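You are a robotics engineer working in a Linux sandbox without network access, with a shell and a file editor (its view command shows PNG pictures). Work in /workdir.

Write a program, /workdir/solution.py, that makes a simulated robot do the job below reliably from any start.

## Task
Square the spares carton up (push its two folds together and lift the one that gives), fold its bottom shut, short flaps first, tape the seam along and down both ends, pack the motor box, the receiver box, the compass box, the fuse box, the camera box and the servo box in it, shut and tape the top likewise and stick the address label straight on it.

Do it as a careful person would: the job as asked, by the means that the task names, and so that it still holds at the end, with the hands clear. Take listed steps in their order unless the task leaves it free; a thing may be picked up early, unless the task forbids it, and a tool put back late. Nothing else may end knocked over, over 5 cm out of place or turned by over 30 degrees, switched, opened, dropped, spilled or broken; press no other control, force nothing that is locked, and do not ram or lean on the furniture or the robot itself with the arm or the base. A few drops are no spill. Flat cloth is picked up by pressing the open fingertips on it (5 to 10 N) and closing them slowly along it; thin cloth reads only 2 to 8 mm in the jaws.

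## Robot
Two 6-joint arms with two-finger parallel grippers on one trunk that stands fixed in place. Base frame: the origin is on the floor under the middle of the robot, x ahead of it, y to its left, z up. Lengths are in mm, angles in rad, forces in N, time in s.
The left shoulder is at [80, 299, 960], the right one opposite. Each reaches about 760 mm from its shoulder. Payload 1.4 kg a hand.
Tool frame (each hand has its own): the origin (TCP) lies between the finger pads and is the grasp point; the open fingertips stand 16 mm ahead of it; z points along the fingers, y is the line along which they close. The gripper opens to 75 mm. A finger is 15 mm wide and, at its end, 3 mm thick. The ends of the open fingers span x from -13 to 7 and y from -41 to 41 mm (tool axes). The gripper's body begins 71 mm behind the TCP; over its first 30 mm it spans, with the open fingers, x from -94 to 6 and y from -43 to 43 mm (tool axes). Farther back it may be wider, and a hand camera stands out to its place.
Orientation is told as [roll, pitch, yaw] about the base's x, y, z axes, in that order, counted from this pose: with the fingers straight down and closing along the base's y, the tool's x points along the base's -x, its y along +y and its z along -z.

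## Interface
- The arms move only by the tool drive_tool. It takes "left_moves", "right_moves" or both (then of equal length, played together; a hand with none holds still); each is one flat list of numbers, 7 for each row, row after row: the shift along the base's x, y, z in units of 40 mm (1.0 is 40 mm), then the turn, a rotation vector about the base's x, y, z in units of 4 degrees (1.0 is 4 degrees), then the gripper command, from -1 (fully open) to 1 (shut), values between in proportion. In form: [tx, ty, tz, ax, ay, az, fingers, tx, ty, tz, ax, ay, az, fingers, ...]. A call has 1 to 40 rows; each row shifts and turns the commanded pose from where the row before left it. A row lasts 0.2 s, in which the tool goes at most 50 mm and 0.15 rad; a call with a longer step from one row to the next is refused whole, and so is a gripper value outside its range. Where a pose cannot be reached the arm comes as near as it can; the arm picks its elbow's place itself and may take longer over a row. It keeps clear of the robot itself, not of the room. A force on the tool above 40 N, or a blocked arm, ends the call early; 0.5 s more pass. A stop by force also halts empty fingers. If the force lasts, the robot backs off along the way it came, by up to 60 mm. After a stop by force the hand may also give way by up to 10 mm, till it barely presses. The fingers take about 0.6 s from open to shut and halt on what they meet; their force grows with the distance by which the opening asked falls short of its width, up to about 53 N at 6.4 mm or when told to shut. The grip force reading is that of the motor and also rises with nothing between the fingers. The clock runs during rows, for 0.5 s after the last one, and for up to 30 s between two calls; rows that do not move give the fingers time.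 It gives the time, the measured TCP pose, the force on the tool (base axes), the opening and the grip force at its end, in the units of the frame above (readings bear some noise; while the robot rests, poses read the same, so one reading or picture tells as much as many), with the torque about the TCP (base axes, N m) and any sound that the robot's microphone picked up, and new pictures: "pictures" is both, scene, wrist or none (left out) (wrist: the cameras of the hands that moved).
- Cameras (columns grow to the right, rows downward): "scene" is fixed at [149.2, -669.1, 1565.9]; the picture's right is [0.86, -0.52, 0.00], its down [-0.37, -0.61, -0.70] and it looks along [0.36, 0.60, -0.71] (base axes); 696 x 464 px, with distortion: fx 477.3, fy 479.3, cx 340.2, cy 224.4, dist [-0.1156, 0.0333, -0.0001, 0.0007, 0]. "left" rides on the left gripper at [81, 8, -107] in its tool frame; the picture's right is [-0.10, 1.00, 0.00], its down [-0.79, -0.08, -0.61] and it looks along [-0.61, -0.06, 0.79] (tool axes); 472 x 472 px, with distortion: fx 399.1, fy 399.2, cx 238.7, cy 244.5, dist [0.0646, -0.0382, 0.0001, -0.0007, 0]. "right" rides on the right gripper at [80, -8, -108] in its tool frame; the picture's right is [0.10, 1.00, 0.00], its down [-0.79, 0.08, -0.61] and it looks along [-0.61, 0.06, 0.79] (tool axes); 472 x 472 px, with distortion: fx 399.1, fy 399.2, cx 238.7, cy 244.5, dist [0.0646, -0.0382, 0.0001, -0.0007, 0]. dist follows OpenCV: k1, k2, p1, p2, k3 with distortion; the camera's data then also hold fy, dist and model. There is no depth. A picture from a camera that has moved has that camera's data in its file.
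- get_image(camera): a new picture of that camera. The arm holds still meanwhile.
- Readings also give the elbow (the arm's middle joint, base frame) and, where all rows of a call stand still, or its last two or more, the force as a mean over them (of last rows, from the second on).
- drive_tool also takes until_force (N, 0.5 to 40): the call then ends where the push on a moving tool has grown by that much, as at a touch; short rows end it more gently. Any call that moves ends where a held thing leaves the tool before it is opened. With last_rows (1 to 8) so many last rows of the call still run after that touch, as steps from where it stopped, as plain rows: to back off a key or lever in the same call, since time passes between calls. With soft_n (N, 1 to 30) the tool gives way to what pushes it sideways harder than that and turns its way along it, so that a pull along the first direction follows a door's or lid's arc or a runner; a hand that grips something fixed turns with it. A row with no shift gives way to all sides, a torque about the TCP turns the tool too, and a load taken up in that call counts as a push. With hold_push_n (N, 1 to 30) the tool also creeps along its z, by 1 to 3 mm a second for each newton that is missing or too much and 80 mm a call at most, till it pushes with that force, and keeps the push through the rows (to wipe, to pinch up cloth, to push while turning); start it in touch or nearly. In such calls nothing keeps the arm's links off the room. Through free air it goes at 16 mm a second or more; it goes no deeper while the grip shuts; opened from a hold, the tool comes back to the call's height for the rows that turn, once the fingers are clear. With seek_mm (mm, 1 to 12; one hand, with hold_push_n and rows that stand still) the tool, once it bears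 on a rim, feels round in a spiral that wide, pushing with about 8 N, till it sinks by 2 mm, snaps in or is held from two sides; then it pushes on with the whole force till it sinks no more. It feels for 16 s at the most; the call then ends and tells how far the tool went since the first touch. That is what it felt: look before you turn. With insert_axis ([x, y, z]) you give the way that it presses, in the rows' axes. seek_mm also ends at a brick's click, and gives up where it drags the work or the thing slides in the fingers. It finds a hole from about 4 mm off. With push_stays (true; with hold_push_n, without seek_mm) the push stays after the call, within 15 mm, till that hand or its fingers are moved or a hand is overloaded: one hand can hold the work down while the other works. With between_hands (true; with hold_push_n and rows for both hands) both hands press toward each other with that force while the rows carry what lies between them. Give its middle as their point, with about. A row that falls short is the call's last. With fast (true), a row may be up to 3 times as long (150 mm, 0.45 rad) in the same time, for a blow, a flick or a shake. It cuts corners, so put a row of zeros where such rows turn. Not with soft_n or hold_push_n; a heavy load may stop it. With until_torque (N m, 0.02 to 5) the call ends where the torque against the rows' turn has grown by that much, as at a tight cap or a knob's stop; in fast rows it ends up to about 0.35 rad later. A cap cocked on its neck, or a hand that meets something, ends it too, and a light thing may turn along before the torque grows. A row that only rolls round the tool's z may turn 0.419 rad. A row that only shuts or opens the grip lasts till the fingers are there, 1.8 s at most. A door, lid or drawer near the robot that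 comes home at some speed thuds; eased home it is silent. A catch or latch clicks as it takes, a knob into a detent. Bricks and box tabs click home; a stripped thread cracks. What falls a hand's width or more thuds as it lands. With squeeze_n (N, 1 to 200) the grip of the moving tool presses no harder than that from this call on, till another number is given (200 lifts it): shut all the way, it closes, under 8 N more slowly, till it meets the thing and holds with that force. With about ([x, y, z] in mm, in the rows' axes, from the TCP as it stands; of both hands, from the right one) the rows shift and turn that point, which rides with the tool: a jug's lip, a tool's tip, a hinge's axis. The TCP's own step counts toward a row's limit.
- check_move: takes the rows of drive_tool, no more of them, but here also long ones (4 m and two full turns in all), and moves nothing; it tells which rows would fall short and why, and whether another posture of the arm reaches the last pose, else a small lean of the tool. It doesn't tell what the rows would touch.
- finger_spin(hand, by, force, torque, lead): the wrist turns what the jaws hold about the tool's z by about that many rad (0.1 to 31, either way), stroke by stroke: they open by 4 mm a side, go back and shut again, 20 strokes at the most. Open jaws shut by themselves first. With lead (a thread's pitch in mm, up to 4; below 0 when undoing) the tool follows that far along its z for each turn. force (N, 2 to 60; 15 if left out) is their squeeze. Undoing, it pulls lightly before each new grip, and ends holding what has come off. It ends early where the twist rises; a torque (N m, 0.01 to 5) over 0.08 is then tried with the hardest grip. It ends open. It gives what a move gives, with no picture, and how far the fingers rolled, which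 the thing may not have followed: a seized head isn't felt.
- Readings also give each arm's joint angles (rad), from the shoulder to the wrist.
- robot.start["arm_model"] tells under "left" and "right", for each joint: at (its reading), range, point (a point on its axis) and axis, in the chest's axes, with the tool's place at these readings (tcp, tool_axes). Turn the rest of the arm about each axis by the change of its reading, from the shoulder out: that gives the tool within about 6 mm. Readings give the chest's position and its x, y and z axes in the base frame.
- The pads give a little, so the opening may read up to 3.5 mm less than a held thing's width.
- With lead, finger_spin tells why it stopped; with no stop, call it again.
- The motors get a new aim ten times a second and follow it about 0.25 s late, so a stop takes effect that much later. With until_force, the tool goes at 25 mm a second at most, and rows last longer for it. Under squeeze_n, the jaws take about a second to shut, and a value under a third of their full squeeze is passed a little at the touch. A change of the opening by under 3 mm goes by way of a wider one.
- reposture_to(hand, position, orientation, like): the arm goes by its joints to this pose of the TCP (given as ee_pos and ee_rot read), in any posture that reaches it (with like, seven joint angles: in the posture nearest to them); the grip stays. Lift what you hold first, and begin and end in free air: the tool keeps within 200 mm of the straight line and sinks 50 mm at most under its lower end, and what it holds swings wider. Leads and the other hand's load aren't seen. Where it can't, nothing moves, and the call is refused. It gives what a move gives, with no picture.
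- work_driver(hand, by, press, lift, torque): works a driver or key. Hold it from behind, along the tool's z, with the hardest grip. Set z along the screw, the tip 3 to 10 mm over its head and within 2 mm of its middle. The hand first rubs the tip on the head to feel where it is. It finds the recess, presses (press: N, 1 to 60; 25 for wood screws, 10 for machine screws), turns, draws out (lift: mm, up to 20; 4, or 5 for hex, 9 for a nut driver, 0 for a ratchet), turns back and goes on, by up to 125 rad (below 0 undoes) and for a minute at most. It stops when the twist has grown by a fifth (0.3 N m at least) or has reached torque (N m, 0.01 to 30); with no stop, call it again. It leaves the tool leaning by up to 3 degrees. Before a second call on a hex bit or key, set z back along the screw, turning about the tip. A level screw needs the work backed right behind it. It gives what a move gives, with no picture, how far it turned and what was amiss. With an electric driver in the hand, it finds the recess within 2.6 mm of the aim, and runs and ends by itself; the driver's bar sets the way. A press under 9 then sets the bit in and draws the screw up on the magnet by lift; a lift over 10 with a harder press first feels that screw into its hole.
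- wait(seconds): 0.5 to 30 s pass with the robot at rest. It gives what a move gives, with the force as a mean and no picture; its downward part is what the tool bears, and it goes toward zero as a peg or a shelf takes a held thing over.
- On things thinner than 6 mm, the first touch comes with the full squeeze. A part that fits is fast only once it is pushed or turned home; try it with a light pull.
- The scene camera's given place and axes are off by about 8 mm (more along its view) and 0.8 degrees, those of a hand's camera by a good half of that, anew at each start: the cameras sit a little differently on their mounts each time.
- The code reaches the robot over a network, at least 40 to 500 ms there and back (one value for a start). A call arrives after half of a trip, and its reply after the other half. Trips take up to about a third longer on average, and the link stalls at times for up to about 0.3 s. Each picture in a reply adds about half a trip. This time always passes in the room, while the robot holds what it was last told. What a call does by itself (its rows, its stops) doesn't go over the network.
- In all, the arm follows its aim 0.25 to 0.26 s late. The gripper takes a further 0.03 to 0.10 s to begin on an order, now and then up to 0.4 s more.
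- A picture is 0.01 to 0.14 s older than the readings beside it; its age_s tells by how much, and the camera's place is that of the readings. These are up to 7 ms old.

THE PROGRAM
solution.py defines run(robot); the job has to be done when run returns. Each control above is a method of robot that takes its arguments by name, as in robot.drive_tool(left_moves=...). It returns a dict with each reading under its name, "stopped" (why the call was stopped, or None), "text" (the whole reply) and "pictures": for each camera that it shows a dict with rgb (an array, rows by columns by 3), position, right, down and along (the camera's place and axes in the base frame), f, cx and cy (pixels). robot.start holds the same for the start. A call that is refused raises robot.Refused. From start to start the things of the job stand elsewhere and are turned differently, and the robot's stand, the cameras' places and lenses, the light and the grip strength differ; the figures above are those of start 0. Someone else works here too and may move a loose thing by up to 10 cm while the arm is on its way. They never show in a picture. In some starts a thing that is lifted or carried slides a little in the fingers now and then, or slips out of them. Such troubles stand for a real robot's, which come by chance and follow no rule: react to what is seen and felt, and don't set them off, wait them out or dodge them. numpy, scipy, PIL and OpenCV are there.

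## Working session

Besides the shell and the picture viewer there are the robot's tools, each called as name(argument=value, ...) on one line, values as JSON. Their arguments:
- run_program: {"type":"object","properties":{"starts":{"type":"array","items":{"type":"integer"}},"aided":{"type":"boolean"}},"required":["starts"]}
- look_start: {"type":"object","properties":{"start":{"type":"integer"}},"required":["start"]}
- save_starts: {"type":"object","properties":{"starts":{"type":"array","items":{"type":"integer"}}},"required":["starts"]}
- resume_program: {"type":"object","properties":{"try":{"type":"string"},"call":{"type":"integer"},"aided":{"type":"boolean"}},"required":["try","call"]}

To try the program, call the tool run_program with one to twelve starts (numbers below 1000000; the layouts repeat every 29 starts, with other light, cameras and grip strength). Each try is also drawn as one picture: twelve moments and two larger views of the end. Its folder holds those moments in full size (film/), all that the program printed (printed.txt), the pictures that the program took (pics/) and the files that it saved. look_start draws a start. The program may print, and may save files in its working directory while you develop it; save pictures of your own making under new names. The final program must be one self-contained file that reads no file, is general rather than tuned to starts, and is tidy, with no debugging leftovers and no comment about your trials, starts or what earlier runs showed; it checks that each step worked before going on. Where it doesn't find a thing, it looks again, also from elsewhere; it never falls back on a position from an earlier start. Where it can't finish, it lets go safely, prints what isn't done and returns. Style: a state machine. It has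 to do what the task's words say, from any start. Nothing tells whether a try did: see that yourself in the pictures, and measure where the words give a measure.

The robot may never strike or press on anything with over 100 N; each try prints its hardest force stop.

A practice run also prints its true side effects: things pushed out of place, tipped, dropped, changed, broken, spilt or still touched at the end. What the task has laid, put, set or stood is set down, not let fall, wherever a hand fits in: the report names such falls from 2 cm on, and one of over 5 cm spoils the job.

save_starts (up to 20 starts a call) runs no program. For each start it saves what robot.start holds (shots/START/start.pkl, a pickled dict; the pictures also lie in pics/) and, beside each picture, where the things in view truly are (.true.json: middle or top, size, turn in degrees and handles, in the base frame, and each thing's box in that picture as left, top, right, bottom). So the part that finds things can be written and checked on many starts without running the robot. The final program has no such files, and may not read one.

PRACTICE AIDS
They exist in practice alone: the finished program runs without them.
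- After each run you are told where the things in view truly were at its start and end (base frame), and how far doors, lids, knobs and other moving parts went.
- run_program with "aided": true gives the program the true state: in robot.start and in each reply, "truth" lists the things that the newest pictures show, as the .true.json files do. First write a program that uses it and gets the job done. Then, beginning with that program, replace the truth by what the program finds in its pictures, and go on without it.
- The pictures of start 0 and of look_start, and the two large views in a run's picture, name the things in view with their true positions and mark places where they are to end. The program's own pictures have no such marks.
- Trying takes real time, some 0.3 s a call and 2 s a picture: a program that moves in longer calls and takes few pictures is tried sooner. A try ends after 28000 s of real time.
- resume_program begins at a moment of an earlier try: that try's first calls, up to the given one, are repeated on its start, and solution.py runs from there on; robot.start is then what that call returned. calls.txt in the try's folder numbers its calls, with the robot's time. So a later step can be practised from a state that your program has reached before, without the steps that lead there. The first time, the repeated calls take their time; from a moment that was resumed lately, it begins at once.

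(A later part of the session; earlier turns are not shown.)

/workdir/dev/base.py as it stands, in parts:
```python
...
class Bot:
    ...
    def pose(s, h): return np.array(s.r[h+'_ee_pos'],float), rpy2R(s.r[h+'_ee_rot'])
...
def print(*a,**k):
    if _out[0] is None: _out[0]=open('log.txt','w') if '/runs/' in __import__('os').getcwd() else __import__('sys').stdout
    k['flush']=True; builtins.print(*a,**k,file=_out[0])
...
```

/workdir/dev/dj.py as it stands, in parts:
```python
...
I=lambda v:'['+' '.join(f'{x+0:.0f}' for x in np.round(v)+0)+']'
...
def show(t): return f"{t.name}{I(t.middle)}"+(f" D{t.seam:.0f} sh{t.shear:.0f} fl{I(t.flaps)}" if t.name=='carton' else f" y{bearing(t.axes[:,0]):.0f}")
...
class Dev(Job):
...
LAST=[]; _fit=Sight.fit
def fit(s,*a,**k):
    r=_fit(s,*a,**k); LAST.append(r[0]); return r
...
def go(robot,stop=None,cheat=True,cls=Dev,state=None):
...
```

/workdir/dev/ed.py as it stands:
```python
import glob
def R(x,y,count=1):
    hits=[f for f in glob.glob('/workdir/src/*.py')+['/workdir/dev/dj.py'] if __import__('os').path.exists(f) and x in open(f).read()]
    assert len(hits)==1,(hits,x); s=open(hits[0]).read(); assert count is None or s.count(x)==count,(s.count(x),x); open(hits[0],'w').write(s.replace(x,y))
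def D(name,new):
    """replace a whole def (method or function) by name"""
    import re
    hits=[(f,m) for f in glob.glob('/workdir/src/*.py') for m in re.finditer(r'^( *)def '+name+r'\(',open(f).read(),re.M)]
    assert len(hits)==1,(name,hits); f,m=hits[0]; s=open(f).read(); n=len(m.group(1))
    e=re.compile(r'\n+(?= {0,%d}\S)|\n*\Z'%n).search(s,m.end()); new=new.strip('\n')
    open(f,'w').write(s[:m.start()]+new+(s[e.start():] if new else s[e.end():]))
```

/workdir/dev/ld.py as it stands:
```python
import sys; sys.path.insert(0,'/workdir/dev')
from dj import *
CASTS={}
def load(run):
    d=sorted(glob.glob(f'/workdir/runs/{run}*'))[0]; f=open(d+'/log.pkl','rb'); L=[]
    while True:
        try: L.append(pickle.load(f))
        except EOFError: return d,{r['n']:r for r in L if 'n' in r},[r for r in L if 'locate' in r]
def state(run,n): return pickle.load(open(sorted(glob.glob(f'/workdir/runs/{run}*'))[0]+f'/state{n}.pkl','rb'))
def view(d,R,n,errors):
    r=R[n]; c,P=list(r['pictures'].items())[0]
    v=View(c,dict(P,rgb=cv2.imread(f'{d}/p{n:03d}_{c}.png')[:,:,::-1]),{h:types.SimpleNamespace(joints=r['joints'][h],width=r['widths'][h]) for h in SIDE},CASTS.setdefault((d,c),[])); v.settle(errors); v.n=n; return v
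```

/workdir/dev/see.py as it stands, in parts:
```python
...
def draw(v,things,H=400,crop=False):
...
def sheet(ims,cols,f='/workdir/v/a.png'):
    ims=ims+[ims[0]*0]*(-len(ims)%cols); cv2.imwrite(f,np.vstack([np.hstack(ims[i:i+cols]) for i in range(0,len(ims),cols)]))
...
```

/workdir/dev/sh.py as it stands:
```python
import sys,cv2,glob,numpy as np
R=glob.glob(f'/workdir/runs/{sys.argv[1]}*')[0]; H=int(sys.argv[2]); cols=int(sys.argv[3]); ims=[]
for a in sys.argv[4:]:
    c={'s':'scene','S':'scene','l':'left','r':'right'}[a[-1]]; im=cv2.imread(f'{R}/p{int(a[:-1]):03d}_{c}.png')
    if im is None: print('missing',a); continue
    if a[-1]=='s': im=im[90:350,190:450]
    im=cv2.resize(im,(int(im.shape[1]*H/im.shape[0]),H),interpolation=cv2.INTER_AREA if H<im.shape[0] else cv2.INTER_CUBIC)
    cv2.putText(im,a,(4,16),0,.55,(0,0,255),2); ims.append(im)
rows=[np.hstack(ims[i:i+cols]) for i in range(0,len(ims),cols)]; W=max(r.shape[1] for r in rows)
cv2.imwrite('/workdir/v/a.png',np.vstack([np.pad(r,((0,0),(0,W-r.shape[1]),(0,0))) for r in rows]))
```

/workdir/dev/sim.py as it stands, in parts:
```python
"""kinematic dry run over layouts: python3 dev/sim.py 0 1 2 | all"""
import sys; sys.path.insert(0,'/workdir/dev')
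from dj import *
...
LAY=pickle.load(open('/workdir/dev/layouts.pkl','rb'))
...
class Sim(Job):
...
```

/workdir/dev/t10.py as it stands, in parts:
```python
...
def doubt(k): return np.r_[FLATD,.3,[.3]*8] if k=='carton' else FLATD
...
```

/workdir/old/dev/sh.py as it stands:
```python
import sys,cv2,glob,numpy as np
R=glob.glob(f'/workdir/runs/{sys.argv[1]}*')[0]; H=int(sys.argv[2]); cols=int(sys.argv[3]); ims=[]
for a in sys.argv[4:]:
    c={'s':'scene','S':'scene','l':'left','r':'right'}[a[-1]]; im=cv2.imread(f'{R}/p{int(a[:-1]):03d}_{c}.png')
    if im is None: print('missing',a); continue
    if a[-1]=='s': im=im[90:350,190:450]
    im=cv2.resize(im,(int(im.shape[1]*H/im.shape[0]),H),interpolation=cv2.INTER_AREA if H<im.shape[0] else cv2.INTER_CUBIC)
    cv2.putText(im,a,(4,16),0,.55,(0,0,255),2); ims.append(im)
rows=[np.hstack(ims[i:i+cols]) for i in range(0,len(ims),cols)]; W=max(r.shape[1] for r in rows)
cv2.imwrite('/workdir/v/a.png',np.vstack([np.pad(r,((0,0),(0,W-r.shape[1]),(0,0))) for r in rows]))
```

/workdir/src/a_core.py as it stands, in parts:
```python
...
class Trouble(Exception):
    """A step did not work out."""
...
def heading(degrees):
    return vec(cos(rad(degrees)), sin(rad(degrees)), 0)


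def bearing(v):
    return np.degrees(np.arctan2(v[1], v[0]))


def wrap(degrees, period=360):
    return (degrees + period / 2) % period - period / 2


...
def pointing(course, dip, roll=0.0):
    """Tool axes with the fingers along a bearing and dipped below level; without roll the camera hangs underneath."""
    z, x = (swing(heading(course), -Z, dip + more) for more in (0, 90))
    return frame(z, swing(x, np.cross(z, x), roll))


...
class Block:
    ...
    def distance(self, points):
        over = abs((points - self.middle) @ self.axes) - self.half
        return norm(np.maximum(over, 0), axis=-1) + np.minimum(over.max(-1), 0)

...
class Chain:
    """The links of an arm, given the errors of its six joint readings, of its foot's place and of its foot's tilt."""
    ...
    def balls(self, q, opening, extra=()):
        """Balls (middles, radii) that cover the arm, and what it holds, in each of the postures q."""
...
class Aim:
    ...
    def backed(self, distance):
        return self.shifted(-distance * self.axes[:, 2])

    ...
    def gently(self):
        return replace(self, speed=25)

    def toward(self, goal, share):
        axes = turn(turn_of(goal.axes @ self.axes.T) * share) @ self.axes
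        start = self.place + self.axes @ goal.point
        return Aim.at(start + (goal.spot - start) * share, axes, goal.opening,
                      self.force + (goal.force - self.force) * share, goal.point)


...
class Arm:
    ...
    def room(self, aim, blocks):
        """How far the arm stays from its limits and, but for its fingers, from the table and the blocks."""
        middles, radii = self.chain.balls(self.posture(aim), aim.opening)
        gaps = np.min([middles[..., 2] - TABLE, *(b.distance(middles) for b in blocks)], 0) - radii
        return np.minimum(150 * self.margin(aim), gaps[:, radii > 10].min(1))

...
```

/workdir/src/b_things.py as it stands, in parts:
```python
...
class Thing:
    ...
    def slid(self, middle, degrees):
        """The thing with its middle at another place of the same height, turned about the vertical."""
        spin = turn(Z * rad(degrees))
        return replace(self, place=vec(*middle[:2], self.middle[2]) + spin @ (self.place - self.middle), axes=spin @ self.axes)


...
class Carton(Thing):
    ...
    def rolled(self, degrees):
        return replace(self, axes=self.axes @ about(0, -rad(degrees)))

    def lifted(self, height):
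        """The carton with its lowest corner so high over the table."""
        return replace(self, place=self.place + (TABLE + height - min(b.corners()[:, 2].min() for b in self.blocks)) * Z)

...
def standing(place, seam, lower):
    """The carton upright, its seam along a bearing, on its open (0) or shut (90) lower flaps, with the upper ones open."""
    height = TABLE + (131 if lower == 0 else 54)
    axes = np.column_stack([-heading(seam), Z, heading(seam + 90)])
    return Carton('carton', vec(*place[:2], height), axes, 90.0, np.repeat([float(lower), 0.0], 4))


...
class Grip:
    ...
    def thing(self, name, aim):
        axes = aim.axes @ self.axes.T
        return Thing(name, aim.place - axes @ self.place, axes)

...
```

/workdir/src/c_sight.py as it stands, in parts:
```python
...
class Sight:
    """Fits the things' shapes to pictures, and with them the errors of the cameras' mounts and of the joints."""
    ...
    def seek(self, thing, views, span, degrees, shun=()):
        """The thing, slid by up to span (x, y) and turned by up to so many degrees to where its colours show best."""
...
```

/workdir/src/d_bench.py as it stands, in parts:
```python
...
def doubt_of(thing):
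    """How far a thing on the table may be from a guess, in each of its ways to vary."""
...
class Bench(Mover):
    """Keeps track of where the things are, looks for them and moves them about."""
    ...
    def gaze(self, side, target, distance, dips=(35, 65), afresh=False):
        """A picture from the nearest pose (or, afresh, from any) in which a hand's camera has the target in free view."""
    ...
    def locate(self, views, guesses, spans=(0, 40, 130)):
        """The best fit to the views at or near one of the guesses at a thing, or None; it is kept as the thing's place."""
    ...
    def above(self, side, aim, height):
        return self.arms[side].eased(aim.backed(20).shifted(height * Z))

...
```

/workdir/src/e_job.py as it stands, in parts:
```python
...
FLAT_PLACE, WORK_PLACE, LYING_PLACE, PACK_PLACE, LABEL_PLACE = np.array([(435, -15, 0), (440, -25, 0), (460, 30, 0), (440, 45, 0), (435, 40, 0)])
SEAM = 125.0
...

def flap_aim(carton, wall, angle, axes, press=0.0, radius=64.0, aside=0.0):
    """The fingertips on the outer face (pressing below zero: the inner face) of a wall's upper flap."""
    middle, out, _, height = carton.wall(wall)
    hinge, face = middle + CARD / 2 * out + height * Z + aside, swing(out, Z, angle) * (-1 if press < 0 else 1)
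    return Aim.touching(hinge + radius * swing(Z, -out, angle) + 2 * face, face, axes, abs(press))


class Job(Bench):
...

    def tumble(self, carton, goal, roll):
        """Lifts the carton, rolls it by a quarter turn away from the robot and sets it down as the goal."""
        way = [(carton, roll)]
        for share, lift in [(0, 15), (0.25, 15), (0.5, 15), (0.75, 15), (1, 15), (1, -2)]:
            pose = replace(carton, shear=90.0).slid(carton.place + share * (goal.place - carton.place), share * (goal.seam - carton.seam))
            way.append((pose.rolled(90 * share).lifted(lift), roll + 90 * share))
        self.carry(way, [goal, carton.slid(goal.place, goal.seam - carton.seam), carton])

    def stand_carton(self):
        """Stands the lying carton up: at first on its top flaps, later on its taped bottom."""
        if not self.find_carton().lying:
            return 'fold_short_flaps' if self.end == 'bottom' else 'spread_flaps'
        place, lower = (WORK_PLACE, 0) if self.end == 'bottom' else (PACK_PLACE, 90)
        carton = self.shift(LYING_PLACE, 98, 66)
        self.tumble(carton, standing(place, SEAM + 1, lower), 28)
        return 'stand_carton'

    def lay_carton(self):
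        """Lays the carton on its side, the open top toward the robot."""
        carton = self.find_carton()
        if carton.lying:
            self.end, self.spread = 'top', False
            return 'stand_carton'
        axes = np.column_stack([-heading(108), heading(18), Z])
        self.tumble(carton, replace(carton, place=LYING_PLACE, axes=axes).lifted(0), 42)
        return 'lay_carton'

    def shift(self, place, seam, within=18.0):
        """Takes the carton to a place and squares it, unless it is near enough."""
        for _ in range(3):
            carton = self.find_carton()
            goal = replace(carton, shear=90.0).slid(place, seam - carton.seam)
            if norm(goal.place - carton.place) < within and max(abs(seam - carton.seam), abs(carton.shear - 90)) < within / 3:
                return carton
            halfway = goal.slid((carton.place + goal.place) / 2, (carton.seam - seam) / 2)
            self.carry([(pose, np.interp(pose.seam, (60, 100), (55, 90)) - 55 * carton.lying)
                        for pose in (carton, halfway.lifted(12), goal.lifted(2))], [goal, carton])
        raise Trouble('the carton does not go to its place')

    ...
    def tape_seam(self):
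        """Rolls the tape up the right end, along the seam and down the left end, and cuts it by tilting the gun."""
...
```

```bash
cd /workdir && cat > /tmp/e.py <<'EOF'
import sys; sys.path.insert(0,'/workdir/dev')
from ed import *
R("""        place, lower = (WORK_PLACE, 0) if self.end == 'bottom' else (PACK_PLACE, 90)
        carton = self.shift(LYING_PLACE, 98, 66)
        self.tumble(carton, standing(place, SEAM + 1, lower), 28)
""","""        seam, place, lower = (92, WORK_PLACE, 0) if self.end == 'bottom' else (SEAM - 3, PACK_PLACE, 90)
        self.tumble(self.shift(LYING_PLACE, seam, 60), standing(place, SEAM + 1, lower))
""")
R("""        axes = np.column_stack([-heading(108), heading(18), Z])
        self.tumble(carton, replace(carton, place=LYING_PLACE, axes=axes).lifted(0), 42)
""","""        self.tumble(carton, carton.slid(LYING_PLACE, SEAM - 3 - carton.seam).rolled(90).lifted(0))
""")
R("    def tumble(self, carton, goal, roll):","    def tumble(self, carton, goal):")
R("        way = [(carton, roll)]\n","        roll = least_roll(carton)\n        way = [(carton, roll)]\n")
R("np.interp(pose.seam, (60, 100), (55, 90)) - 55 * carton.lying)","least_roll(pose) if pose.lying else np.interp(pose.seam, (60, 100), (55, 90)))")
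R("""def flap_aim(""","""def least_roll(carton):
    \"\"\"The roll from which the left hand can turn the carton by a quarter; at 90 its fingers are side by side.\"\"\"
    return np.interp(carton.seam, (103, 124), (28, 64 if carton.lying else 50))


def flap_aim(""")
EOF
python3 /tmp/e.py; python3 dev/sim.py 0 7 14 20; ls runs/049_start12/p0[4-6]*|tr '\n' ' '; python3 dev/sh.py 049_start12 400 3 48l 51l 50S; dev/ll 049_start12 61 76 200
```

```text
0: t=824 cpu=29 pics=143 clear=3 pack=7 skew=-25
7: t=791 cpu=25 pics=133 clear=2 pack=6 skew=0
  clear_boxes:175 left limit -0.00 row 0/2 [234 521 738] q[59 17 147 -2 -20 32]
  clear_boxes:175 left limit -0.00 row 0/4 [234 521 738] q[59 17 147 -2 -20 32]
14: t=806 cpu=30 pics=138 clear=3 pack=6 skew=20
  pack:498 left limit -0.01 row 3/5 [279 526 740] q[45 28 119 33 -1 11]
  pack:498 left limit -0.01 row 0/4 [279 526 740] q[45 28 119 33 -1 11]
  stick_label:570 right gap (-2, 'fbase', 8)/9
  stick_label:578 right gap (-4, 'fbase', 0)/3
20: t=801 cpu=30 pics=136 clear=0 pack=8 skew=35
  turn_for_label:300 left limit -0.28 row 8/10 [500 140 799] q[-7 44 98 37 -60 134]
  turn_for_label:301 left limit -0.36 row 7/8 [512 158 799] q[-2 46 92 39 -54 139]
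  turn_for_label:332 left limit -0.20 row 0/5 [517 166 829] q[-2 41 90 43 -51 130]
  peel_label:544 right limit -0.03 row 1/2 [357 -400 825] q[-50 25 159 -44 55 51]
  peel_label:546 right limit -0.01 row 0/3 [364 -398 822] q[-49 27 159 -47 54 53]
  stick_label:570 right gap (-7, 'body', 8)/9
  stick_label:578 right gap (-9, 'fbase', 0)/3
  stick_label:579 right gap (-7, 'fbase', 0)/8
runs/049_start12/p040_right.png runs/049_start12/p041_scene.png runs/049_start12/p048_left.png runs/049_start12/p050_scene.png runs/049_start12/p051_left.png runs/049_start12/p052_right.png runs/049_start12/p063_left.png runs/049_start12/p067_left.png runs/049_start12/p068_scene.png --- 049_start12
== clear_boxes #61 t=90
 see63 fuse[710 109 753] y-66 d[4 -1 0]-0 sup1.00/43
 hold#68 fuse [-3 0 -2] [0 -1 0] d[7 2 -2] sup1.00/37
 hold#71 fuse [0 0 0] [0 1 0] d[0 5 1] sup0.93/42
== clear_boxes #76 t=112
```

View /workdir/v/a.png

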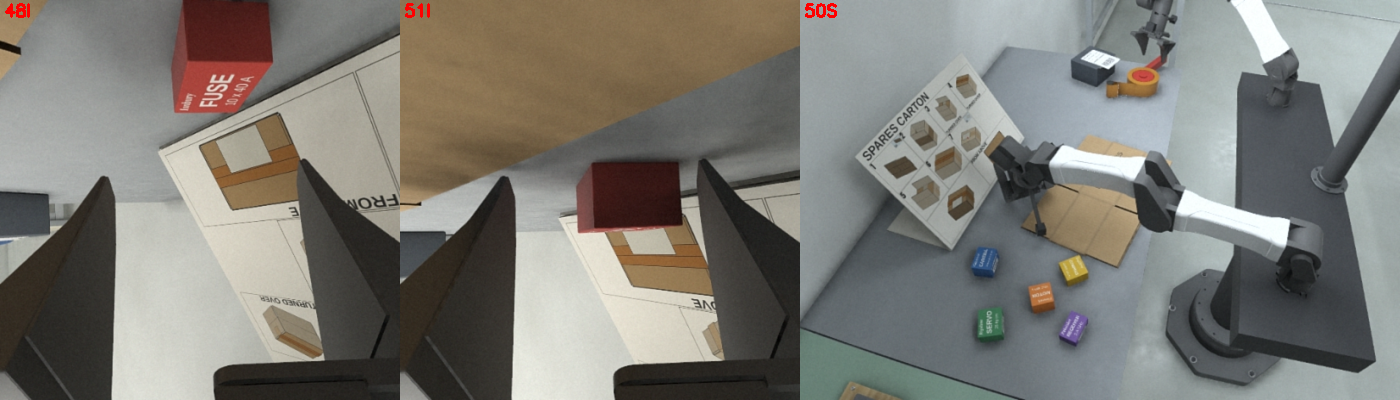

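```bash
cd /workdir && cat > /tmp/e.py <<'EOF'
import sys; sys.path.insert(0,'/workdir/dev')
from ed import *
R("np.interp(pose.seam, (60, 100), (55, 90))","np.interp(pose.seam, (60, 105), (30, 90))")
R("**{side: [self.above(side, aim, 25), aim]})","**{side: [self.above(side, aim, 25), aim.toward(over, 0.2), aim.gently()]})")
EOF
python3 /tmp/e.py; python3 dev/sim.py 20 | grep turn_for; cat > solution.py <<'EOF'
import sys; sys.path.insert(0,'/workdir/dev')
from dj import *
Dev.limit=0
def run(robot): go(robot,cheat=False,stop=lambda j,s:s=='pack' and j.packed)
EOF
```

```text
  turn_for_label:300 left limit -0.26 row 10/12 [500 140 799] q[-4 43 120 -8 -72 133]
  turn_for_label:301 left limit -0.37 row 7/8 [512 158 799] q[2 44 114 -2 -68 139]
  turn_for_label:332 left limit -0.24 row 0/7 [534 167 831] q[1 38 111 3 -62 132]
```

resume_program(try="049_start1", call=111, aided=true)

```text
start 1: the program ran to its end; ended at 362 s after 69 calls; force stops 1, the hardest at 40 N; side effects: spares carton back bottom is still touched; spares carton front bottom is still touched; picture: runs/050_start1/film.png
truly, at the start (base frame, mm): spares carton middle [505.0, 117.0, 742.0], turned -102.0 degrees; motor box middle [462.0, 337.0, 759.0], turned -79.0 degrees; spares carton inside top [461.0, 127.0, 823.0], turned -102.0 degrees; receiver box middle [564.0, 432.0, 752.0], turned 179.0 degrees; compass box middle [555.0, 529.0, 754.0], turned 123.0 degrees; fuse box middle [488.0, 444.0, 753.0], turned -124.0 degrees; camera box middle [383.0, 482.0, 758.0], turned 82.0 degrees; servo box middle [625.0, 289.0, 754.0], turned -67.0 degrees; address label middle [600.0, -447.0, 815.0], turned -113.0 degrees; spares carton back bottom flap middle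 [381.0, -20.0, 751.0], turned to 0.0 degrees (shut 90.0, open 0.0); spares carton right bottom flap middle [379.0, -50.0, 745.0], turned to -0.0 degrees (shut 90.0, open 0.0); spares carton front bottom flap middle [416.0, 137.0, 742.0], turned to 0.0 degrees (shut 90.0, open 0.0); spares carton left bottom flap middle [426.0, 165.0, 748.0], turned to 0.0 degrees (shut 90.0, open 0.0); spares carton back wall middle [470.0, -39.0, 751.0], turned to 178.0 degrees (shut 90.0, open 0.0); spares carton right wall middle [464.0, -69.0, 745.0], turned to 2.0 degrees (shut 90.0, open 0.0); spares carton left wall middle [511.0, 146.0, 748.0], turned to 2.0 degrees (shut 90.0, open 0.0)
truly, at the end (base frame, mm): spares carton middle [361.0, -73.0, 871.0], turned -49.0 degrees; motor box middle [462.0, 337.0, 759.0], turned -79.0 degrees; spares carton inside top [422.0, -19.0, 916.0], turned -49.0 degrees; compass box middle [555.0, 529.0, 754.0], turned 123.0 degrees; camera box middle [383.0, 482.0, 758.0], turned 82.0 degrees; servo box middle [554.0, 330.0, 754.0], turned -48.0 degrees; address label middle [600.0, -447.0, 815.0], turned -113.0 degrees; spares carton back bottom flap middle [458.0, 4.0, 922.0], turned to 90.5 degrees (shut 90.0, open 0.0); spares carton left bottom flap middle [376.0, 31.0, 914.0], turned to 95.6 degrees (shut 90.0, open 0.0); spares carton front bottom flap middle [392.0, -46.0, 924.0], turned to 87.8 degrees (shut 90.0, open 0.0); spares carton right bottom flap middle [473.0, -74.0, 914.0], turned to 96.2 degrees (shut 90.0, open 0.0); spares carton back wall middle [488.0, 31.0, 871.0], turned to 92.4 degrees (shut 90.0, open 0.0); spares carton right wall middle [499.0, -105.0, 871.0], turned to 87.6 degrees (shut 90.0, open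 0.0); spares carton front top flap middle [362.0, -72.0, 780.0], turned to 2.5 degrees (shut 90.0, open 0.0); spares carton right top flap middle [496.0, -102.0, 784.0], turned to 5.1 degrees (shut 90.0, open 0.0); carton leaflet middle [819.0, 11.0, 873.0], turned -84.0 degrees
truly, parts that move: spares carton back bottom flap turns from 90 (shut) to 0 (open) degrees: 0 at the start, 0 to 90.5 on the way, 90.5 at the end; spares carton right bottom flap turns from 90 (shut) to 0 (open) degrees: -0 at the start, -0 to 172 on the way, 96.2 at the end; spares carton front bottom flap turns from 90 (shut) to 0 (open) degrees: 0 at the start, -0.1 to 87.9 on the way, 87.8 at the end; spares carton left bottom flap turns from 90 (shut) to 0 (open) degrees: 0 at the start, 0 to 172 on the way, 95.6 at the end; spares carton back wall turns from 90 (shut) to 0 (open) degrees: 178 at the start, 45.5 to 178 on the way, 92.4 at the end; spares carton right wall turns from 90 (shut) to 0 (open) degrees: 2 at the start, 2 to 134.5 on the way, 87.6 at the end; spares carton left wall turns from 90 (shut) to 0 (open) degrees: 2 at the start, 2 to 134.5 on the way, 87.6 at the end; spares carton left top flap turns from 90 (shut) to 0 (open) degrees: 0 at the start, 0 to 0.1 on the way, 0.1 at the end
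tape_seam: the gun has slipped out of the jaws
```

```bash
cd /workdir; dev/sm 050; dev/ll 050 111 150 150
```

```text
--- 050_start1:  stand_carton #111#120 fold_short_flaps #126 fold_long_flaps #137 fetch_gun #164 tape_seam #176 #177 heard thud !! TROUBLE the gun has slipped out of the jaws end #180
--- 050_start1
== stand_carton #111 t=209
 #114 L[439 207 822] e[-2 0 -1] F[0 0 0] w65 R[408 -63 822] e[-1 0 -1] F[0 -1 0] 
 #115 L[443 207 823] e[2 0 0] F[0 0 0] w65 
 #116 L[442 182 826] e[3 -3 3] F[1 7 1] w65 R[412 -39 827] e[1 4 4] F[-2 -6 0] 
 #117 L[439 182 839] e[1 -3 1] F[1 6 -2] w65 R[411 -39 839] e[-1 3 1] F[2 -6 -2] 
 #118 L[380 70 873] e[8 1 4] F[-3 6 0] w65 R[506 -115 868] e[0 2 0] F[4 -5 0] 
 #119 L[363 87 870] e[5 0 2] F[0 0 0] w65 R[523 -136 868] e[4 -1 0] F[-4 2 0] 
== stand_carton #120 t=232
 see122 carton[434 -30 871] D121 sh86 fl[1 0 0 0 0 0 11 -1] d[0 -1 0]-0 true sh86 fl[. 0 0 0 0 0 0 0] sup0.95/171
== fold_short_flaps #126 t=243
 #129 R[508 -153 980] e[1 0 -2] F[2 1 0] 
 #130 R[507 -153 978] e[0 0 -4] F[0 0 0] 
 #131 L[402 23 880] e[-1 1 0] F[0 0 2] R[467 -84 884] e[2 -3 3] F[-2 0 3] lb=130 rb=127 
 #132 L[381 62 857] e[0 1 2] F[0 -2 0] lb=172 rb=129 
 #133 L[395 35 868] e[-8 13 -12] F[1 -2 1] lb=144 rb=129 
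 #134 R[489 -123 858] e[1 -2 3] F[-1 3 1] lb=146 rb=172 
 #135 R[467 -93 874] e[3 -12 -6] F[1 1 1] lb=146 rb=137 
 #136 L[392 43 979] e[1 -2 2] F[0 1 -1] R[476 -106 978] e[-2 -2 1] F[1 0 0] lb=103 rb=104 
== fold_long_flaps #137 t=274
 see139 carton[433 -35 871] D119 sh92 fl[1 0 0 -1 0 92 0 92] d[-1 -1 0]+0 true sh92 fl[. 0 . 0 0 104 0 103] sup0.99/224
 #145 L[367 85 870] e[0 0 -1] F[0 0 0] w64 R[497 -152 867] e[-1 0 -5] F[0 0 0] lb=103 rb=104 
 #146 R[498 -152 869] e[0 0 -3] F[-1 2 0] lb=103 rb=104 
 #147 L[380 64 877] e[3 -2 6] F[-6 8 -1] w64 R[485 -133 869] e[-3 1 -2] F[7 -8 -1] lb=96 rb=96 
 #148 L[373 63 888] e[2 -2 6] F[-3 6 -1] w64 R[498 -122 879] e[-3 1 -4] F[3 -5 -2] lb=96 rb=96 
 #149 L[369 62 879] e[4 -2 6] F[-5 6 0] w64 R[513 -108 872] e[0 4 -1] F[6 -5 -1] lb=96 rb=96 
 #150 L[352 81 875] e[1 0 2] F[1 -1 -1] w64 R[529 -129 871] e[2 -1 -1] F[3 -1 1] lb=96 rb=96 
```

```bash
cd /workdir && dev/ll 050 150 180 260; python3 dev/sh.py 050 400 3 174r 175S 180r 178S; python3 - <<'EOF'
import sys; sys.path.insert(0,'/workdir/dev')
from ld import *
d,R,L=load('050')
for n in range(170,181):
    print(n,R[n]['clock'],[(I(t['centre']),round(t['yaw'])) for t in R[n].get('truth') or [] if 'gun' in t['name']],R[n].get('right_width'),R[n].get('right_grip_force'),R[n].get('right_ee_pos'))
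print(R[177]['text'])
EOF
```

```text
--- 050_start1
 #150 L[352 81 875] e[1 0 2] F[1 -1 -1] w64 R[529 -129 871] e[2 -1 -1] F[3 -1 1] lb=96 rb=96 
 see152 carton[441 -23 872] D131 sh93 fl[1 -1 -1 -1 0 92 0 92] d[6 -1 1]+2 true sh93 fl[. 0 . 0 0 96 0 96] sup0.82/263
 #158 L[508 50 985] e[0 0 -2] F[1 0 1] R[373 -96 984] e[-1 1 -3] F[0 0 -1] lb=96 rb=96 
 #159 L[506 51 985] e[-2 1 -2] F[0 0 -1] R[372 -96 987] e[-2 1 0] F[1 1 0] lb=96 rb=96 
 #160 L[439 -1 922] e[-9 1 -2] F[-2 0 5] R[437 -47 928] e[4 -2 3] F[1 1 4] fb=84 lb=96 rb=96 
 #161 L[448 11 921] e[0 13 -3] F[1 2 6] w33 fb=84 lb=96 rb=96 
 #162 L[433 -4 919] e[6 10 -6] F[2 2 16] w34 lb=96 rb=96 
 #163 R[397 -77 969] e[1 0 5] F[2 0 -1] lb=96 rb=96 
== fetch_gun #164 t=332
 see166 carton[430 -28 871] D131 sh92 fl[1 0 3 -1 92 92 88 92] d[-2 -4 0]-0 true sh92 fl[. 0 3 0 90 96 88 96] sup0.97/159
 see170 gun[428 -426 769] y49 d[0 -3 0]+0 sup0.87/158
 #171 R[555 -349 768] e[-3 3 -1] F[0 0 0] w75 ft=3 lb=96 rb=96 
 #172 R[557 -352 767] e[-1 0 -2] F[0 -1 0] w22 ft=3 lb=96 rb=96 
 #173 R[561 -354 924] e[4 0 5] F[-1 0 0] w22 ft=3 lb=96 rb=96 
 hold#175 gun [0 0 0] [0 0 0] d[-1 -3 -1] sup0.40/131
== tape_seam #176 t=354
 #177 R[548 -140 976] e[19 2 29] F[0 0 6] lb=96 rb=96 rt=5 !! heard: thud
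!! TROUBLE the gun has slipped out of the jaws
== end #180 t=360Traceback (most recent call last):
  File "<stdin>", line 5, in <module>
KeyError: 'clock'
```

View /workdir/v/a.png

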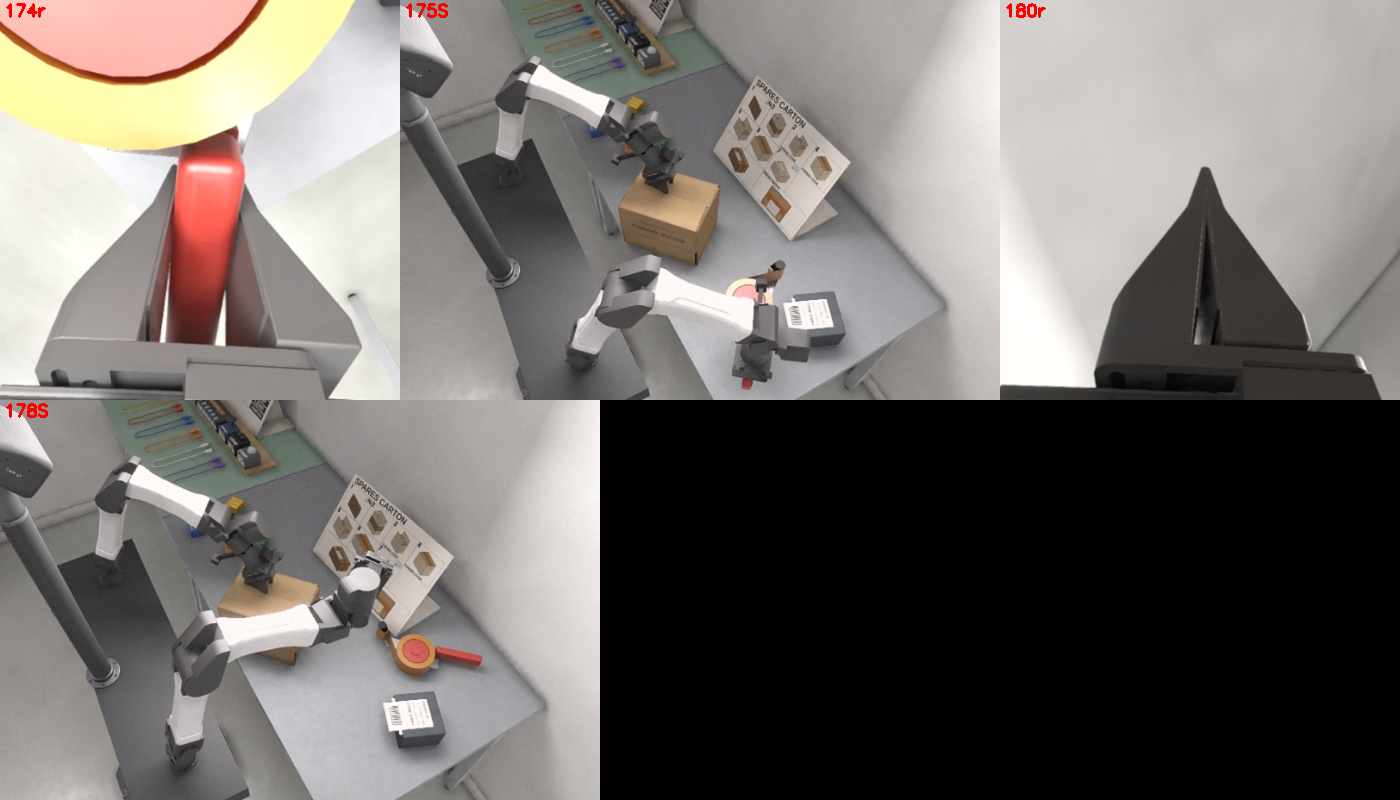

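```bash
cd /workdir && grep -n "^177\b" runs/050_start1/calls.txt | cut -c1-300; tail -5 runs/050_start1/calls.txt | cut -c1-200; ls runs/050_start1/film; python3 - <<'EOF'
import sys; sys.path.insert(0,'/workdir/dev')
from sim import *
from ld import *
d,R,L=load('050')
for n in range(170,181):
    print(n,[(I(t['centre']),round(t['yaw'])) for t in R[n].get('truth') or [] if 'gun' in t['name']],R[n].get('right_width'),R[n].get('right_grip_force'),R[n].get('right_ee_pos'))
j=Sim(1); st=state('050',176); vars(j).update(st)
def play(rows,**o):
    g=j.held['right'].grip
    for r in rows[::2]:
        a=r['right']; t=g.thing('gun',a); m,ra=t.balls()
        print(I(t.middle),'ahead',t.axes[:,0].round(1),'z',t.axes[:,2].round(1),{k:round(min((b.distance(m)-ra).min() for b in j.things[k].blocks)) for k in ('sheet','feeder','carton')})
    print(len(rows)); sys.exit()
j.play=play; print(show(j.things['sheet'])); j.tape_seam()
EOF
```

```text
177:177 359.7 s drive_tool
176 354.4 s wait
177 359.7 s drive_tool
178 360.1 s get_image
179 360.8 s get_image
180 361.3 s get_image
00_0s.png
01_27s.png
02_47s.png
03_80s.png
04_98s.png
05_124s.png
06_148s.png
07_190s.png
08_229s.png
09_280s.png
10_325s.png
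11_362s.png
170 [('[423 -421 769]', 49)] None None None
171 [('[423 -421 769]', 49)] 75.1 0.0 [409.3, -456.7, 763.1]
172 [('[422 -420 769]', 49)] 21.9 58.0 [409.6, -458.2, 761.8]
173 [('[426 -422 924]', 49)] 21.9 57.3 [415.4, -460.3, 917.0]
174 [('[426 -422 924]', 49)] None None None
175 [('[426 -422 924]', 49)] None None None
176 [('[426 -422 924]', 49)] 21.9 57.8 [415.5, -460.4, 916.9]
177 [('[726 -314 794]', 127)] 0.0 44.2 [601.6, -203.8, 1127.9]
178 [] None None None
179 [] None None None
180 [] None None None
sheet[720 -10 740] y4
[439 -418 925] ahead [0.6 0.8 0. ] z [-0.1  0.   1. ] {'sheet': 241, 'feeder': 100, 'carton': 162}
[460 -399 936] ahead [0.4 0.9 0.1] z [-0.2  0.   1. ] {'sheet': 237, 'feeder': 118, 'carton': 144}
[479 -379 948] ahead [0.2 1.  0.1] z [-0.4  0.   0.9] {'sheet': 246, 'feeder': 128, 'carton': 126}
[495 -359 959] ahead [-0.  1.  0.] z [-0.5 -0.   0.8] {'sheet': 262, 'feeder': 134, 'carton': 105}
[509 -340 970] ahead [-0.2  1.  -0.1] z [-0.7 -0.1  0.7] {'sheet': 275, 'feeder': 139, 'carton': 84}
[523 -321 982] ahead [-0.3  0.9 -0.2] z [-0.8 -0.1  0.6] {'sheet': 275, 'feeder': 142, 'carton': 65}
[535 -302 994] ahead [-0.4  0.8 -0.4] z [-0.8 -0.2  0.5] {'sheet': 270, 'feeder': 147, 'carton': 50}
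[548 -284 1008] ahead [-0.5  0.7 -0.5] z [-0.9 -0.3  0.4] {'sheet': 256, 'feeder': 158, 'carton': 37}
[560 -264 1023] ahead [-0.5  0.6 -0.7] z [-0.9 -0.4  0.3] {'sheet': 243, 'feeder': 171, 'carton': 30}
[572 -244 1041] ahead [-0.4  0.4 -0.8] z [-0.8 -0.5  0.1] {'sheet': 229, 'feeder': 188, 'carton': 28}
[584 -223 1057] ahead [-0.3  0.3 -0.9] z [-0.8 -0.6  0. ] {'sheet': 215, 'feeder': 207, 'carton': 30}
22
```

```bash
cd /workdir && cat > /tmp/e.py <<'EOF'
import sys; sys.path.insert(0,'/workdir/dev')
from ed import *
R("'tape': (30, 14, 0.6)","'tape': (39, 24, 0.6)")
EOF
python3 /tmp/e.py; cat > dev/tl.py <<'EOF'
"""re-run logged carton locates: python3 dev/tl.py 049 050"""
import sys; sys.path.insert(0,'/workdir/dev')
from ld import *
from multiprocessing import Pool
def one(run):
    d,R,L=load(run); out=[]
    for l in L:
        if l['guesses'][0].name!='carton' or l['true'] is None: continue
        b=Bench.__new__(Bench); b.sight=Sight(); b.random=b.sight.random; b.sight.errors=l['errors']; b.things=dict(l['things']); V=[view(d,R,n,l['errors']) for n in l['locate']]
        LAST.clear(); t0=time.time(); f=b.locate(V,l['guesses']); t=l['true']; fb=max(LAST,key=lambda x:(x.thing is f,x.support))
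        e=(99,0,0,0) if f is None else (norm((f.place-t.place)[:2]),wrap(f.seam-t.seam,180),f.shear-t.shear,np.nanmax(np.r_[0,abs(f.flaps-t.flaps)[[4,6]]]))
        out.append((run,l['locate'][0],l['state'],*e,fb.support,len(LAST),time.time()-t0))
    return out
if __name__=='__main__':
    runs=[os.path.basename(d) for a in sys.argv[1:] for d in sorted(glob.glob(f'/workdir/runs/{a}*'))]
    with Pool(2) as p: A=sum(p.map(one,runs),[])
    E=np.array([a[3:] for a in A]); print(len(A),'mean',abs(E).mean(0),'p90',np.percentile(abs(E),90,axis=0))
    for a in A:
        if a[3]>3.5 or abs(a[4])>1.3 or abs(a[5])>2.5 or a[6]>8: print(*a[:3],vec(*a[3:]))
EOF
time python3 dev/tl.py 049 050 048 043
```

```text
84 mean [1.51 0.78 1.3  3.55 0.94 2.73 0.42] p90 [2.7  0.39 1.3  2.59 1.   4.   0.62]
049_start0 285 lay_carton [ 0.57  0.08  4.66 88.31  0.95  4.    0.58]
049_start10 162 fold_long_flaps [ 15.7   49.61 -58.44   2.1    0.73   6.     1.05]
049_start2 206 fold_short_flaps [ 4.73 -0.24 -1.3   1.96  0.91  4.    0.69]
049_start2 224 fold_short_flaps [ 4.97  1.03 -0.09  1.02  0.91  1.    0.16]
049_start7 139 stand_carton [ 7.22 -0.15 -5.04  0.32  0.95  4.    0.64]
049_start7 254 lay_carton [ 0.81 -0.13  4.88 88.59  0.92  4.    0.62]
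050_start1 122 stand_carton [ 0.78 -0.18  0.27 11.15  0.95  3.    0.42]
050_start1 152 fold_long_flaps [6.03 2.03 0.7  0.58 0.82 2.   0.31]
050_start1 166 fetch_gun [ 4.27 -0.04 -0.23  1.29  0.97  1.    0.14]
048_start4 474 fold_long_flaps [ 1.02  0.16 -0.24 36.17  0.74  5.    0.76]
043_start4 490 fetch_gun [ 2.4   0.02 -2.51  0.95  0.96  1.    0.14]
real	0m25.359s
user	0m46.520s
sys	0m0.335s
```

```bash
cd /workdir && cat > /tmp/e.py <<'EOF'
import sys; sys.path.insert(0,'/workdir/dev')
from ed import *
D('locate','''
    def locate(self, views, guesses, spans=(0, 40, 130)):
        """The best fit to the views at or near one of the guesses at a thing, or None; it is kept as the thing's place."""
        others = [thing for name, thing in self.things.items() if name != guesses[0].name]

        def fitted(start, *reaches):
            return self.sight.fit(views, [(start, doubt_of(start))], others, (*reaches, 8, 5, 3, 3))[0]

        for span in spans:
            best = max(fitted(self.sight.seek(guess, views, (span, span), span / 2) if span else guess, 24, 16, 12) for guess in guesses)
            for x, y, degrees in self.random.normal(size=(8, 3)) * (4, 4, 1.5):
                if 0.5 < best.support < 0.96:
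                    best = max(best, fitted(best.thing.slid(best.thing.middle + (x, y, 0), degrees)))
            if best.support > (0.75 if best.count > 100 else 0.62) and best.count > 12 and best.doubt[:3].max() < 4:
                self.things[best.thing.name] = best.thing
                return best.thing
''')
R('''@dataclass
class Finding:
    """A thing as the pictures show it, the number of outline points that should show and the share of them that does."""
    thing: Thing
    count: int
    support: float
    doubt: np.ndarray
''','''@dataclass
class Finding:
    """A thing as the pictures show it, the number of outline points that should show and the share of them that does."""
    thing: Thing
    count: int
    support: float
    doubt: np.ndarray

    def __lt__(self, other):
        return self.support < other.support
''')
EOF
python3 /tmp/e.py; time python3 dev/tl.py 049 050 048 043
```

```text
84 mean [2.51 0.17 0.61 3.15 0.95 7.55 0.8 ] p90 [ 2.59  0.33  1.31  2.64  1.   12.    1.22]
049_start0 285 lay_carton [ 0.57  0.08  4.66 88.31  0.95 12.    1.14]
049_start10 162 fold_long_flaps [99.    0.    0.    0.    0.72 25.    2.88]
049_start2 206 fold_short_flaps [ 4.75 -0.14 -1.14  2.1   0.91 10.    0.94]
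049_start7 139 stand_carton [ 6.24 -0.12 -4.38  0.53  0.95 12.    1.26]
049_start7 254 lay_carton [ 0.81 -0.13  4.88 88.59  0.92 12.    1.14]
050_start1 122 stand_carton [ 0.78 -0.18  0.27 11.15  0.95 11.    1.08]
050_start1 152 fold_long_flaps [ 6.03  2.03  0.7   0.58  0.82 10.    1.  ]
050_start1 166 fetch_gun [ 4.27 -0.04 -0.23  1.29  0.97  1.    0.15]
real	0m42.038s
user	1m18.054s
sys	0m0.196s
```

```bash
cd /workdir && cat > dev/vl.py <<'EOF'
"""draw a logged locate: python3 dev/vl.py run n [run n]"""
import sys; sys.path.insert(0,'/workdir/dev')
from ld import *
import see
ims=[]
for run,n in zip(sys.argv[1::2],sys.argv[2::2]):
    d,R,L=load(run); l=[l for l in L if l['locate'][0]==int(n)][0]
    b=Bench.__new__(Bench); b.sight=Sight(); b.random=b.sight.random; b.sight.errors=l['errors']; b.things=dict(l['things']); V=[view(d,R,n,l['errors']) for n in l['locate']]
    LAST.clear(); f=b.locate(V,l['guesses']) or max(LAST).thing; print(show(f),l['true'] and show(l['true']),[(I(x.thing.place),round(x.support,2)) for x in LAST[:10]])
    ims+=[see.draw(v,[f],430,True) for v in V]
see.sheet(ims,3)
EOF
python3 dev/vl.py 050 152
```

```text
carton[441 -23 872] D131 sh93 fl[1 -1 -1 -1 0 92 1 92] carton[435 -22 871] D129 sh93 fl[nan 0 nan 0 0 96 0 96] [('[441 -23 872]', np.float64(0.79)), ('[441 -23 872]', np.float64(0.82)), ('[441 -24 872]', np.float64(0.82)), ('[442 -23 872]', np.float64(0.73)), ('[441 -19 873]', np.float64(0.77)), ('[440 -24 872]', np.float64(0.67)), ('[438 -22 872]', np.float64(0.59)), ('[440 -24 872]', np.float64(0.62)), ('[441 -19 873]', np.float64(0.78)), ('[442 -24 872]', np.float64(0.67))]
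```

View /workdir/v/a.png

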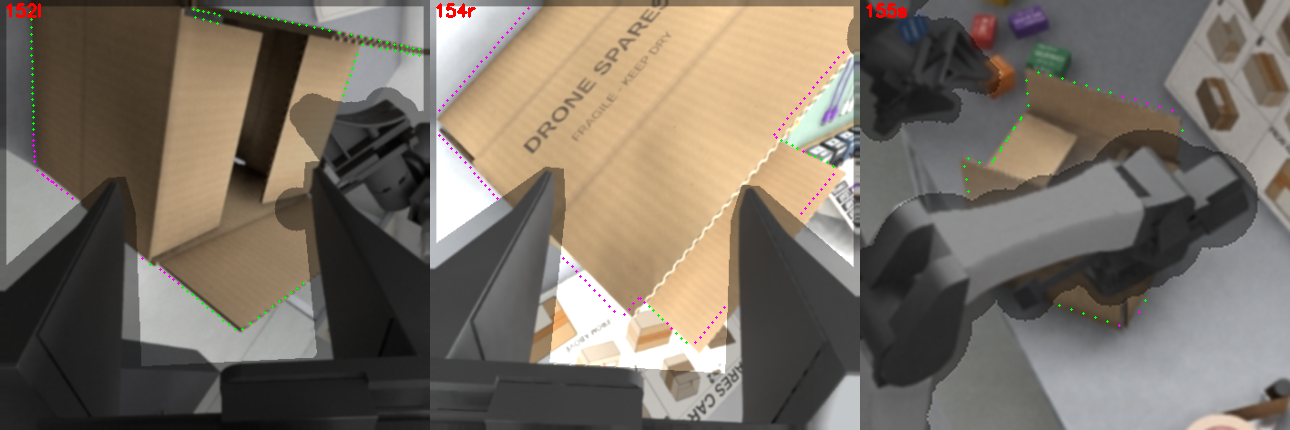

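```bash
cd /workdir && cat > /tmp/e.py <<'EOF'
import sys; sys.path.insert(0,'/workdir/dev')
from ed import *
D('find_carton','''
    def find_carton(self):
        """Measures the carton with all three cameras, unless nothing has happened to it since it was last measured."""
        views = []
        for enough, spans in [(0.86, (0, 40)), (0.75, (0, 40, 130)), (0.7, (0, 40, 130, 250))]:
            if self.guesses:
                views = [*views[-3:], *(self.gaze(side, self.guesses[0].place, 340, afresh=bool(views)) for side in SIDE), self.view('scene')]
                if self.locate(views, self.guesses, spans, enough):
                    self.guesses = []
        if self.guesses:
            raise Trouble('the carton does not look as it should')
        return self.things['carton']
''')
R("def locate(self, views, guesses, spans=(0, 40, 130)):","def locate(self, views, guesses, spans=(0, 40, 130), enough=0.7):")
R("best.support > (0.75 if best.count > 100 else 0.62) and","best.support > enough and")
R("self.random.normal(size=(8, 3)) * (4, 4, 1.5)","self.random.normal(size=(6, 3)) * (4, 4, 1.5)")
EOF
python3 /tmp/e.py; cat > /tmp/c.py <<'EOF'
import sys; sys.path.insert(0,'/workdir/dev')
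from sim import *
j=Sim(0); arm=j.right; arm.chain=Chain('right',SAG)
sk=range(-40,41,10); print(' '*24,*[f'{s:3d}' for s in sk])
for n in sorted(range(29),key=lambda n:LAY[n]['feeder'].place[0])[:14]:
    f=LAY[n]['feeder']; o=''
    for roll in (90,-90):
      for s in sk:
        ok=[d for d in range(10,60,2) if min(arm.room(Aim.at(f.at(-47,-s/6,0),pointing(bearing(f.axes[:,0])+s,d,roll),24,point=vec(-3,0,8)).backed(b),[]) for b in (0,24))>4]
        o+=f'{ok[0]:4d}' if ok else '   .'
      o+=' |'
    print(f'{n} {I(f.place[:2])} {bearing(f.axes[:,0]):.0f}'.ljust(23),o)
EOF
python3 /tmp/c.py
```

```text
                         -40 -30 -20 -10   0  10  20  30  40
22 [353 -424] 8           56  52  44  40  42  44  48  50  50 |  46  48  50  52   .   .   .   .   . |
17 [387 -388] 4           46  46  44  42  34  30  36  38  36 |  32  40  44  46  44   .   .   .   . |
20 [424 -408] -23          .   .  34  38  40  38  34  28  22 |  10  10  18  24  30  36  38  38   . |
14 [432 -447] 2           36  36  34  28  24  20  10  10  10 |  22  26  32  36  34   .   .   .   . |
3 [446 -441] -29           .   .  24  26  32  32  26  24  22 |  10  10  14  18  24  26  30  32   . |
21 [449 -460] 13          28  28  26  22  10  10  10  10  20 |  24  26  28  26   .   .   .   .   . |
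18 [458 -548] -9          24  26  26  24  18  10  10  10  10 |  18  20  22  24  24  22   .   .   . |
13 [473 -480] 0           24  26  24  24  20  10  10  10  10 |  18  22  24  24  24   .   .   .   . |
7 [477 -415] 29           24  22  18  10  10  10  10  20  36 |  24  24  24   .   .   .   .   .   . |
16 [483 -576] -3          20  22  20  10  10  10  10  10  16 |  16  18  18  20  20  10   .   .   . |
6 [503 -464] 12           22  22  20  14  10  10  10  10  18 |  20  22  22  20  18   .   .   .   . |
15 [512 -509] -2          20  20  18  16  10  10  10  10  10 |  14  18  20  20  16  16  10   .   . |
28 [518 -475] 37          10  10  10  10  10  14  48   .   . |  16  14  10   .   .   .   .   .   . |
25 [522 -516] 1           18  18  16  12  10  10  10  10  10 |  14  18  18  18  14  10   .   .   . |
```

```bash
cd /workdir && cat > dev/jumps.py <<'EOF'
import sys; sys.path.insert(0,'/workdir/dev')
from ld import *
for d in sorted(sum((glob.glob(f'runs/{a}*') for a in sys.argv[1:]),[])):
    try: _,R,L=load(os.path.basename(d))
    except Exception: continue
    last={}; hands={}; out=[]; st=''; 
    for n in sorted(R):
        r=R[n]
        if 'left_ee_pos' in r: hands[n]=[vec(*r[h+'_ee_pos']) for h in SIDE]
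        for t in r.get('truth') or []:
            k=t['name']
            if 'centre' not in t or not(k.endswith('box') or k in('red tape gun','label feeder','spares carton back wall','carton leaflet')): continue
            p=vec(*t['centre'])
            if k in last and norm(p-last[k][1])>15 and abs(p[2]-last[k][1][2])<3:
                n0=max([m for m in hands if m<=last[k][0]],default=0)
                near=min(norm(h-last[k][1]) for m,H in hands.items() if m>=n0 for h in H)
                if near>(200 if 'carton' in k else 62): out.append(f'{k}#{last[k][0]}-{n} {I(p-last[k][1])} near{near:.0f}')
            last[k]=(n,p)
    if out or R[0].get('clock',0)<1: print(os.path.basename(d),max(R),out)
EOF
python3 dev/jumps.py 03 04 05 2>&1 | cut -c1-220
```

```text
Traceback (most recent call last):
  File "/workdir/dev/jumps.py", line 19, in <module>
    if out or R[0].get('clock',0)<1: print(os.path.basename(d),max(R),out)
              ~^^^
KeyError: 0
```

```bash
cd /workdir && sed -i "s/R\[0\].get/R[min(R)].get/" dev/jumps.py; python3 dev/jumps.py 03[3-9] 04 05 2>&1 | cut -c1-220
```

```text
034_start0 51 []
034_start4 186 []
034_start5 228 []
034_start7 51 ['red tape gun#36-37 [-50 -323 1] near66']
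035_start0 212 []
035_start4 246 ['compass box#58-59 [20 -51 0] near74', 'compass box#59-60 [12 -32 0] near79']
035_start5 201 []
035_start7 135 []
038_start0 211 []
038_start10 159 []
038_start12 131 []
038_start7 174 []
039_start0 190 []
039_start10 163 []
039_start12 174 ['fuse box#46-47 [-11 -24 0] near88', 'fuse box#47-48 [-10 -22 0] near95']
039_start7 196 []
043_start4 571 ['motor box#417-418 [-5 -30 1] near101', 'fuse box#417-418 [-7 -31 0] near113', 'camera box#417-418 [-4 -33 0] near107', 'motor box#418-419 [3 -35 -1] near92', 'fuse box#418-419 [2 -35 0] near115', 'camera
048_start4 602 ['motor box#417-418 [-3 -33 1] near98', 'fuse box#417-418 [-3 -33 0] near111', 'camera box#417-418 [-5 -32 0] near111', 'servo box#417-418 [-5 -32 0] near102', 'motor box#418-419 [3 -36 -1] near92', 'fuse 
049_start0 564 ['camera box#493-494 [-11 13 0] near73', 'receiver box#533-534 [-13 18 0] near71', 'camera box#533-534 [-14 20 0] near72', 'motor box#548-549 [-2 -35 1] near96', 'fuse box#548-549 [-1 -36 1] near113', 'cam
049_start1 184 []
049_start10 209 []
049_start12 173 []
049_start2 236 []
049_start7 479 ['compass box#417-418 [-10 15 0] near77', 'fuse box#417-418 [-8 13 0] near71', 'camera box#417-418 [-10 15 0] near77', 'servo box#417-418 [-12 13 0] near67', 'camera box#471-472 [-13 12 0] near77', 'motor 
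```

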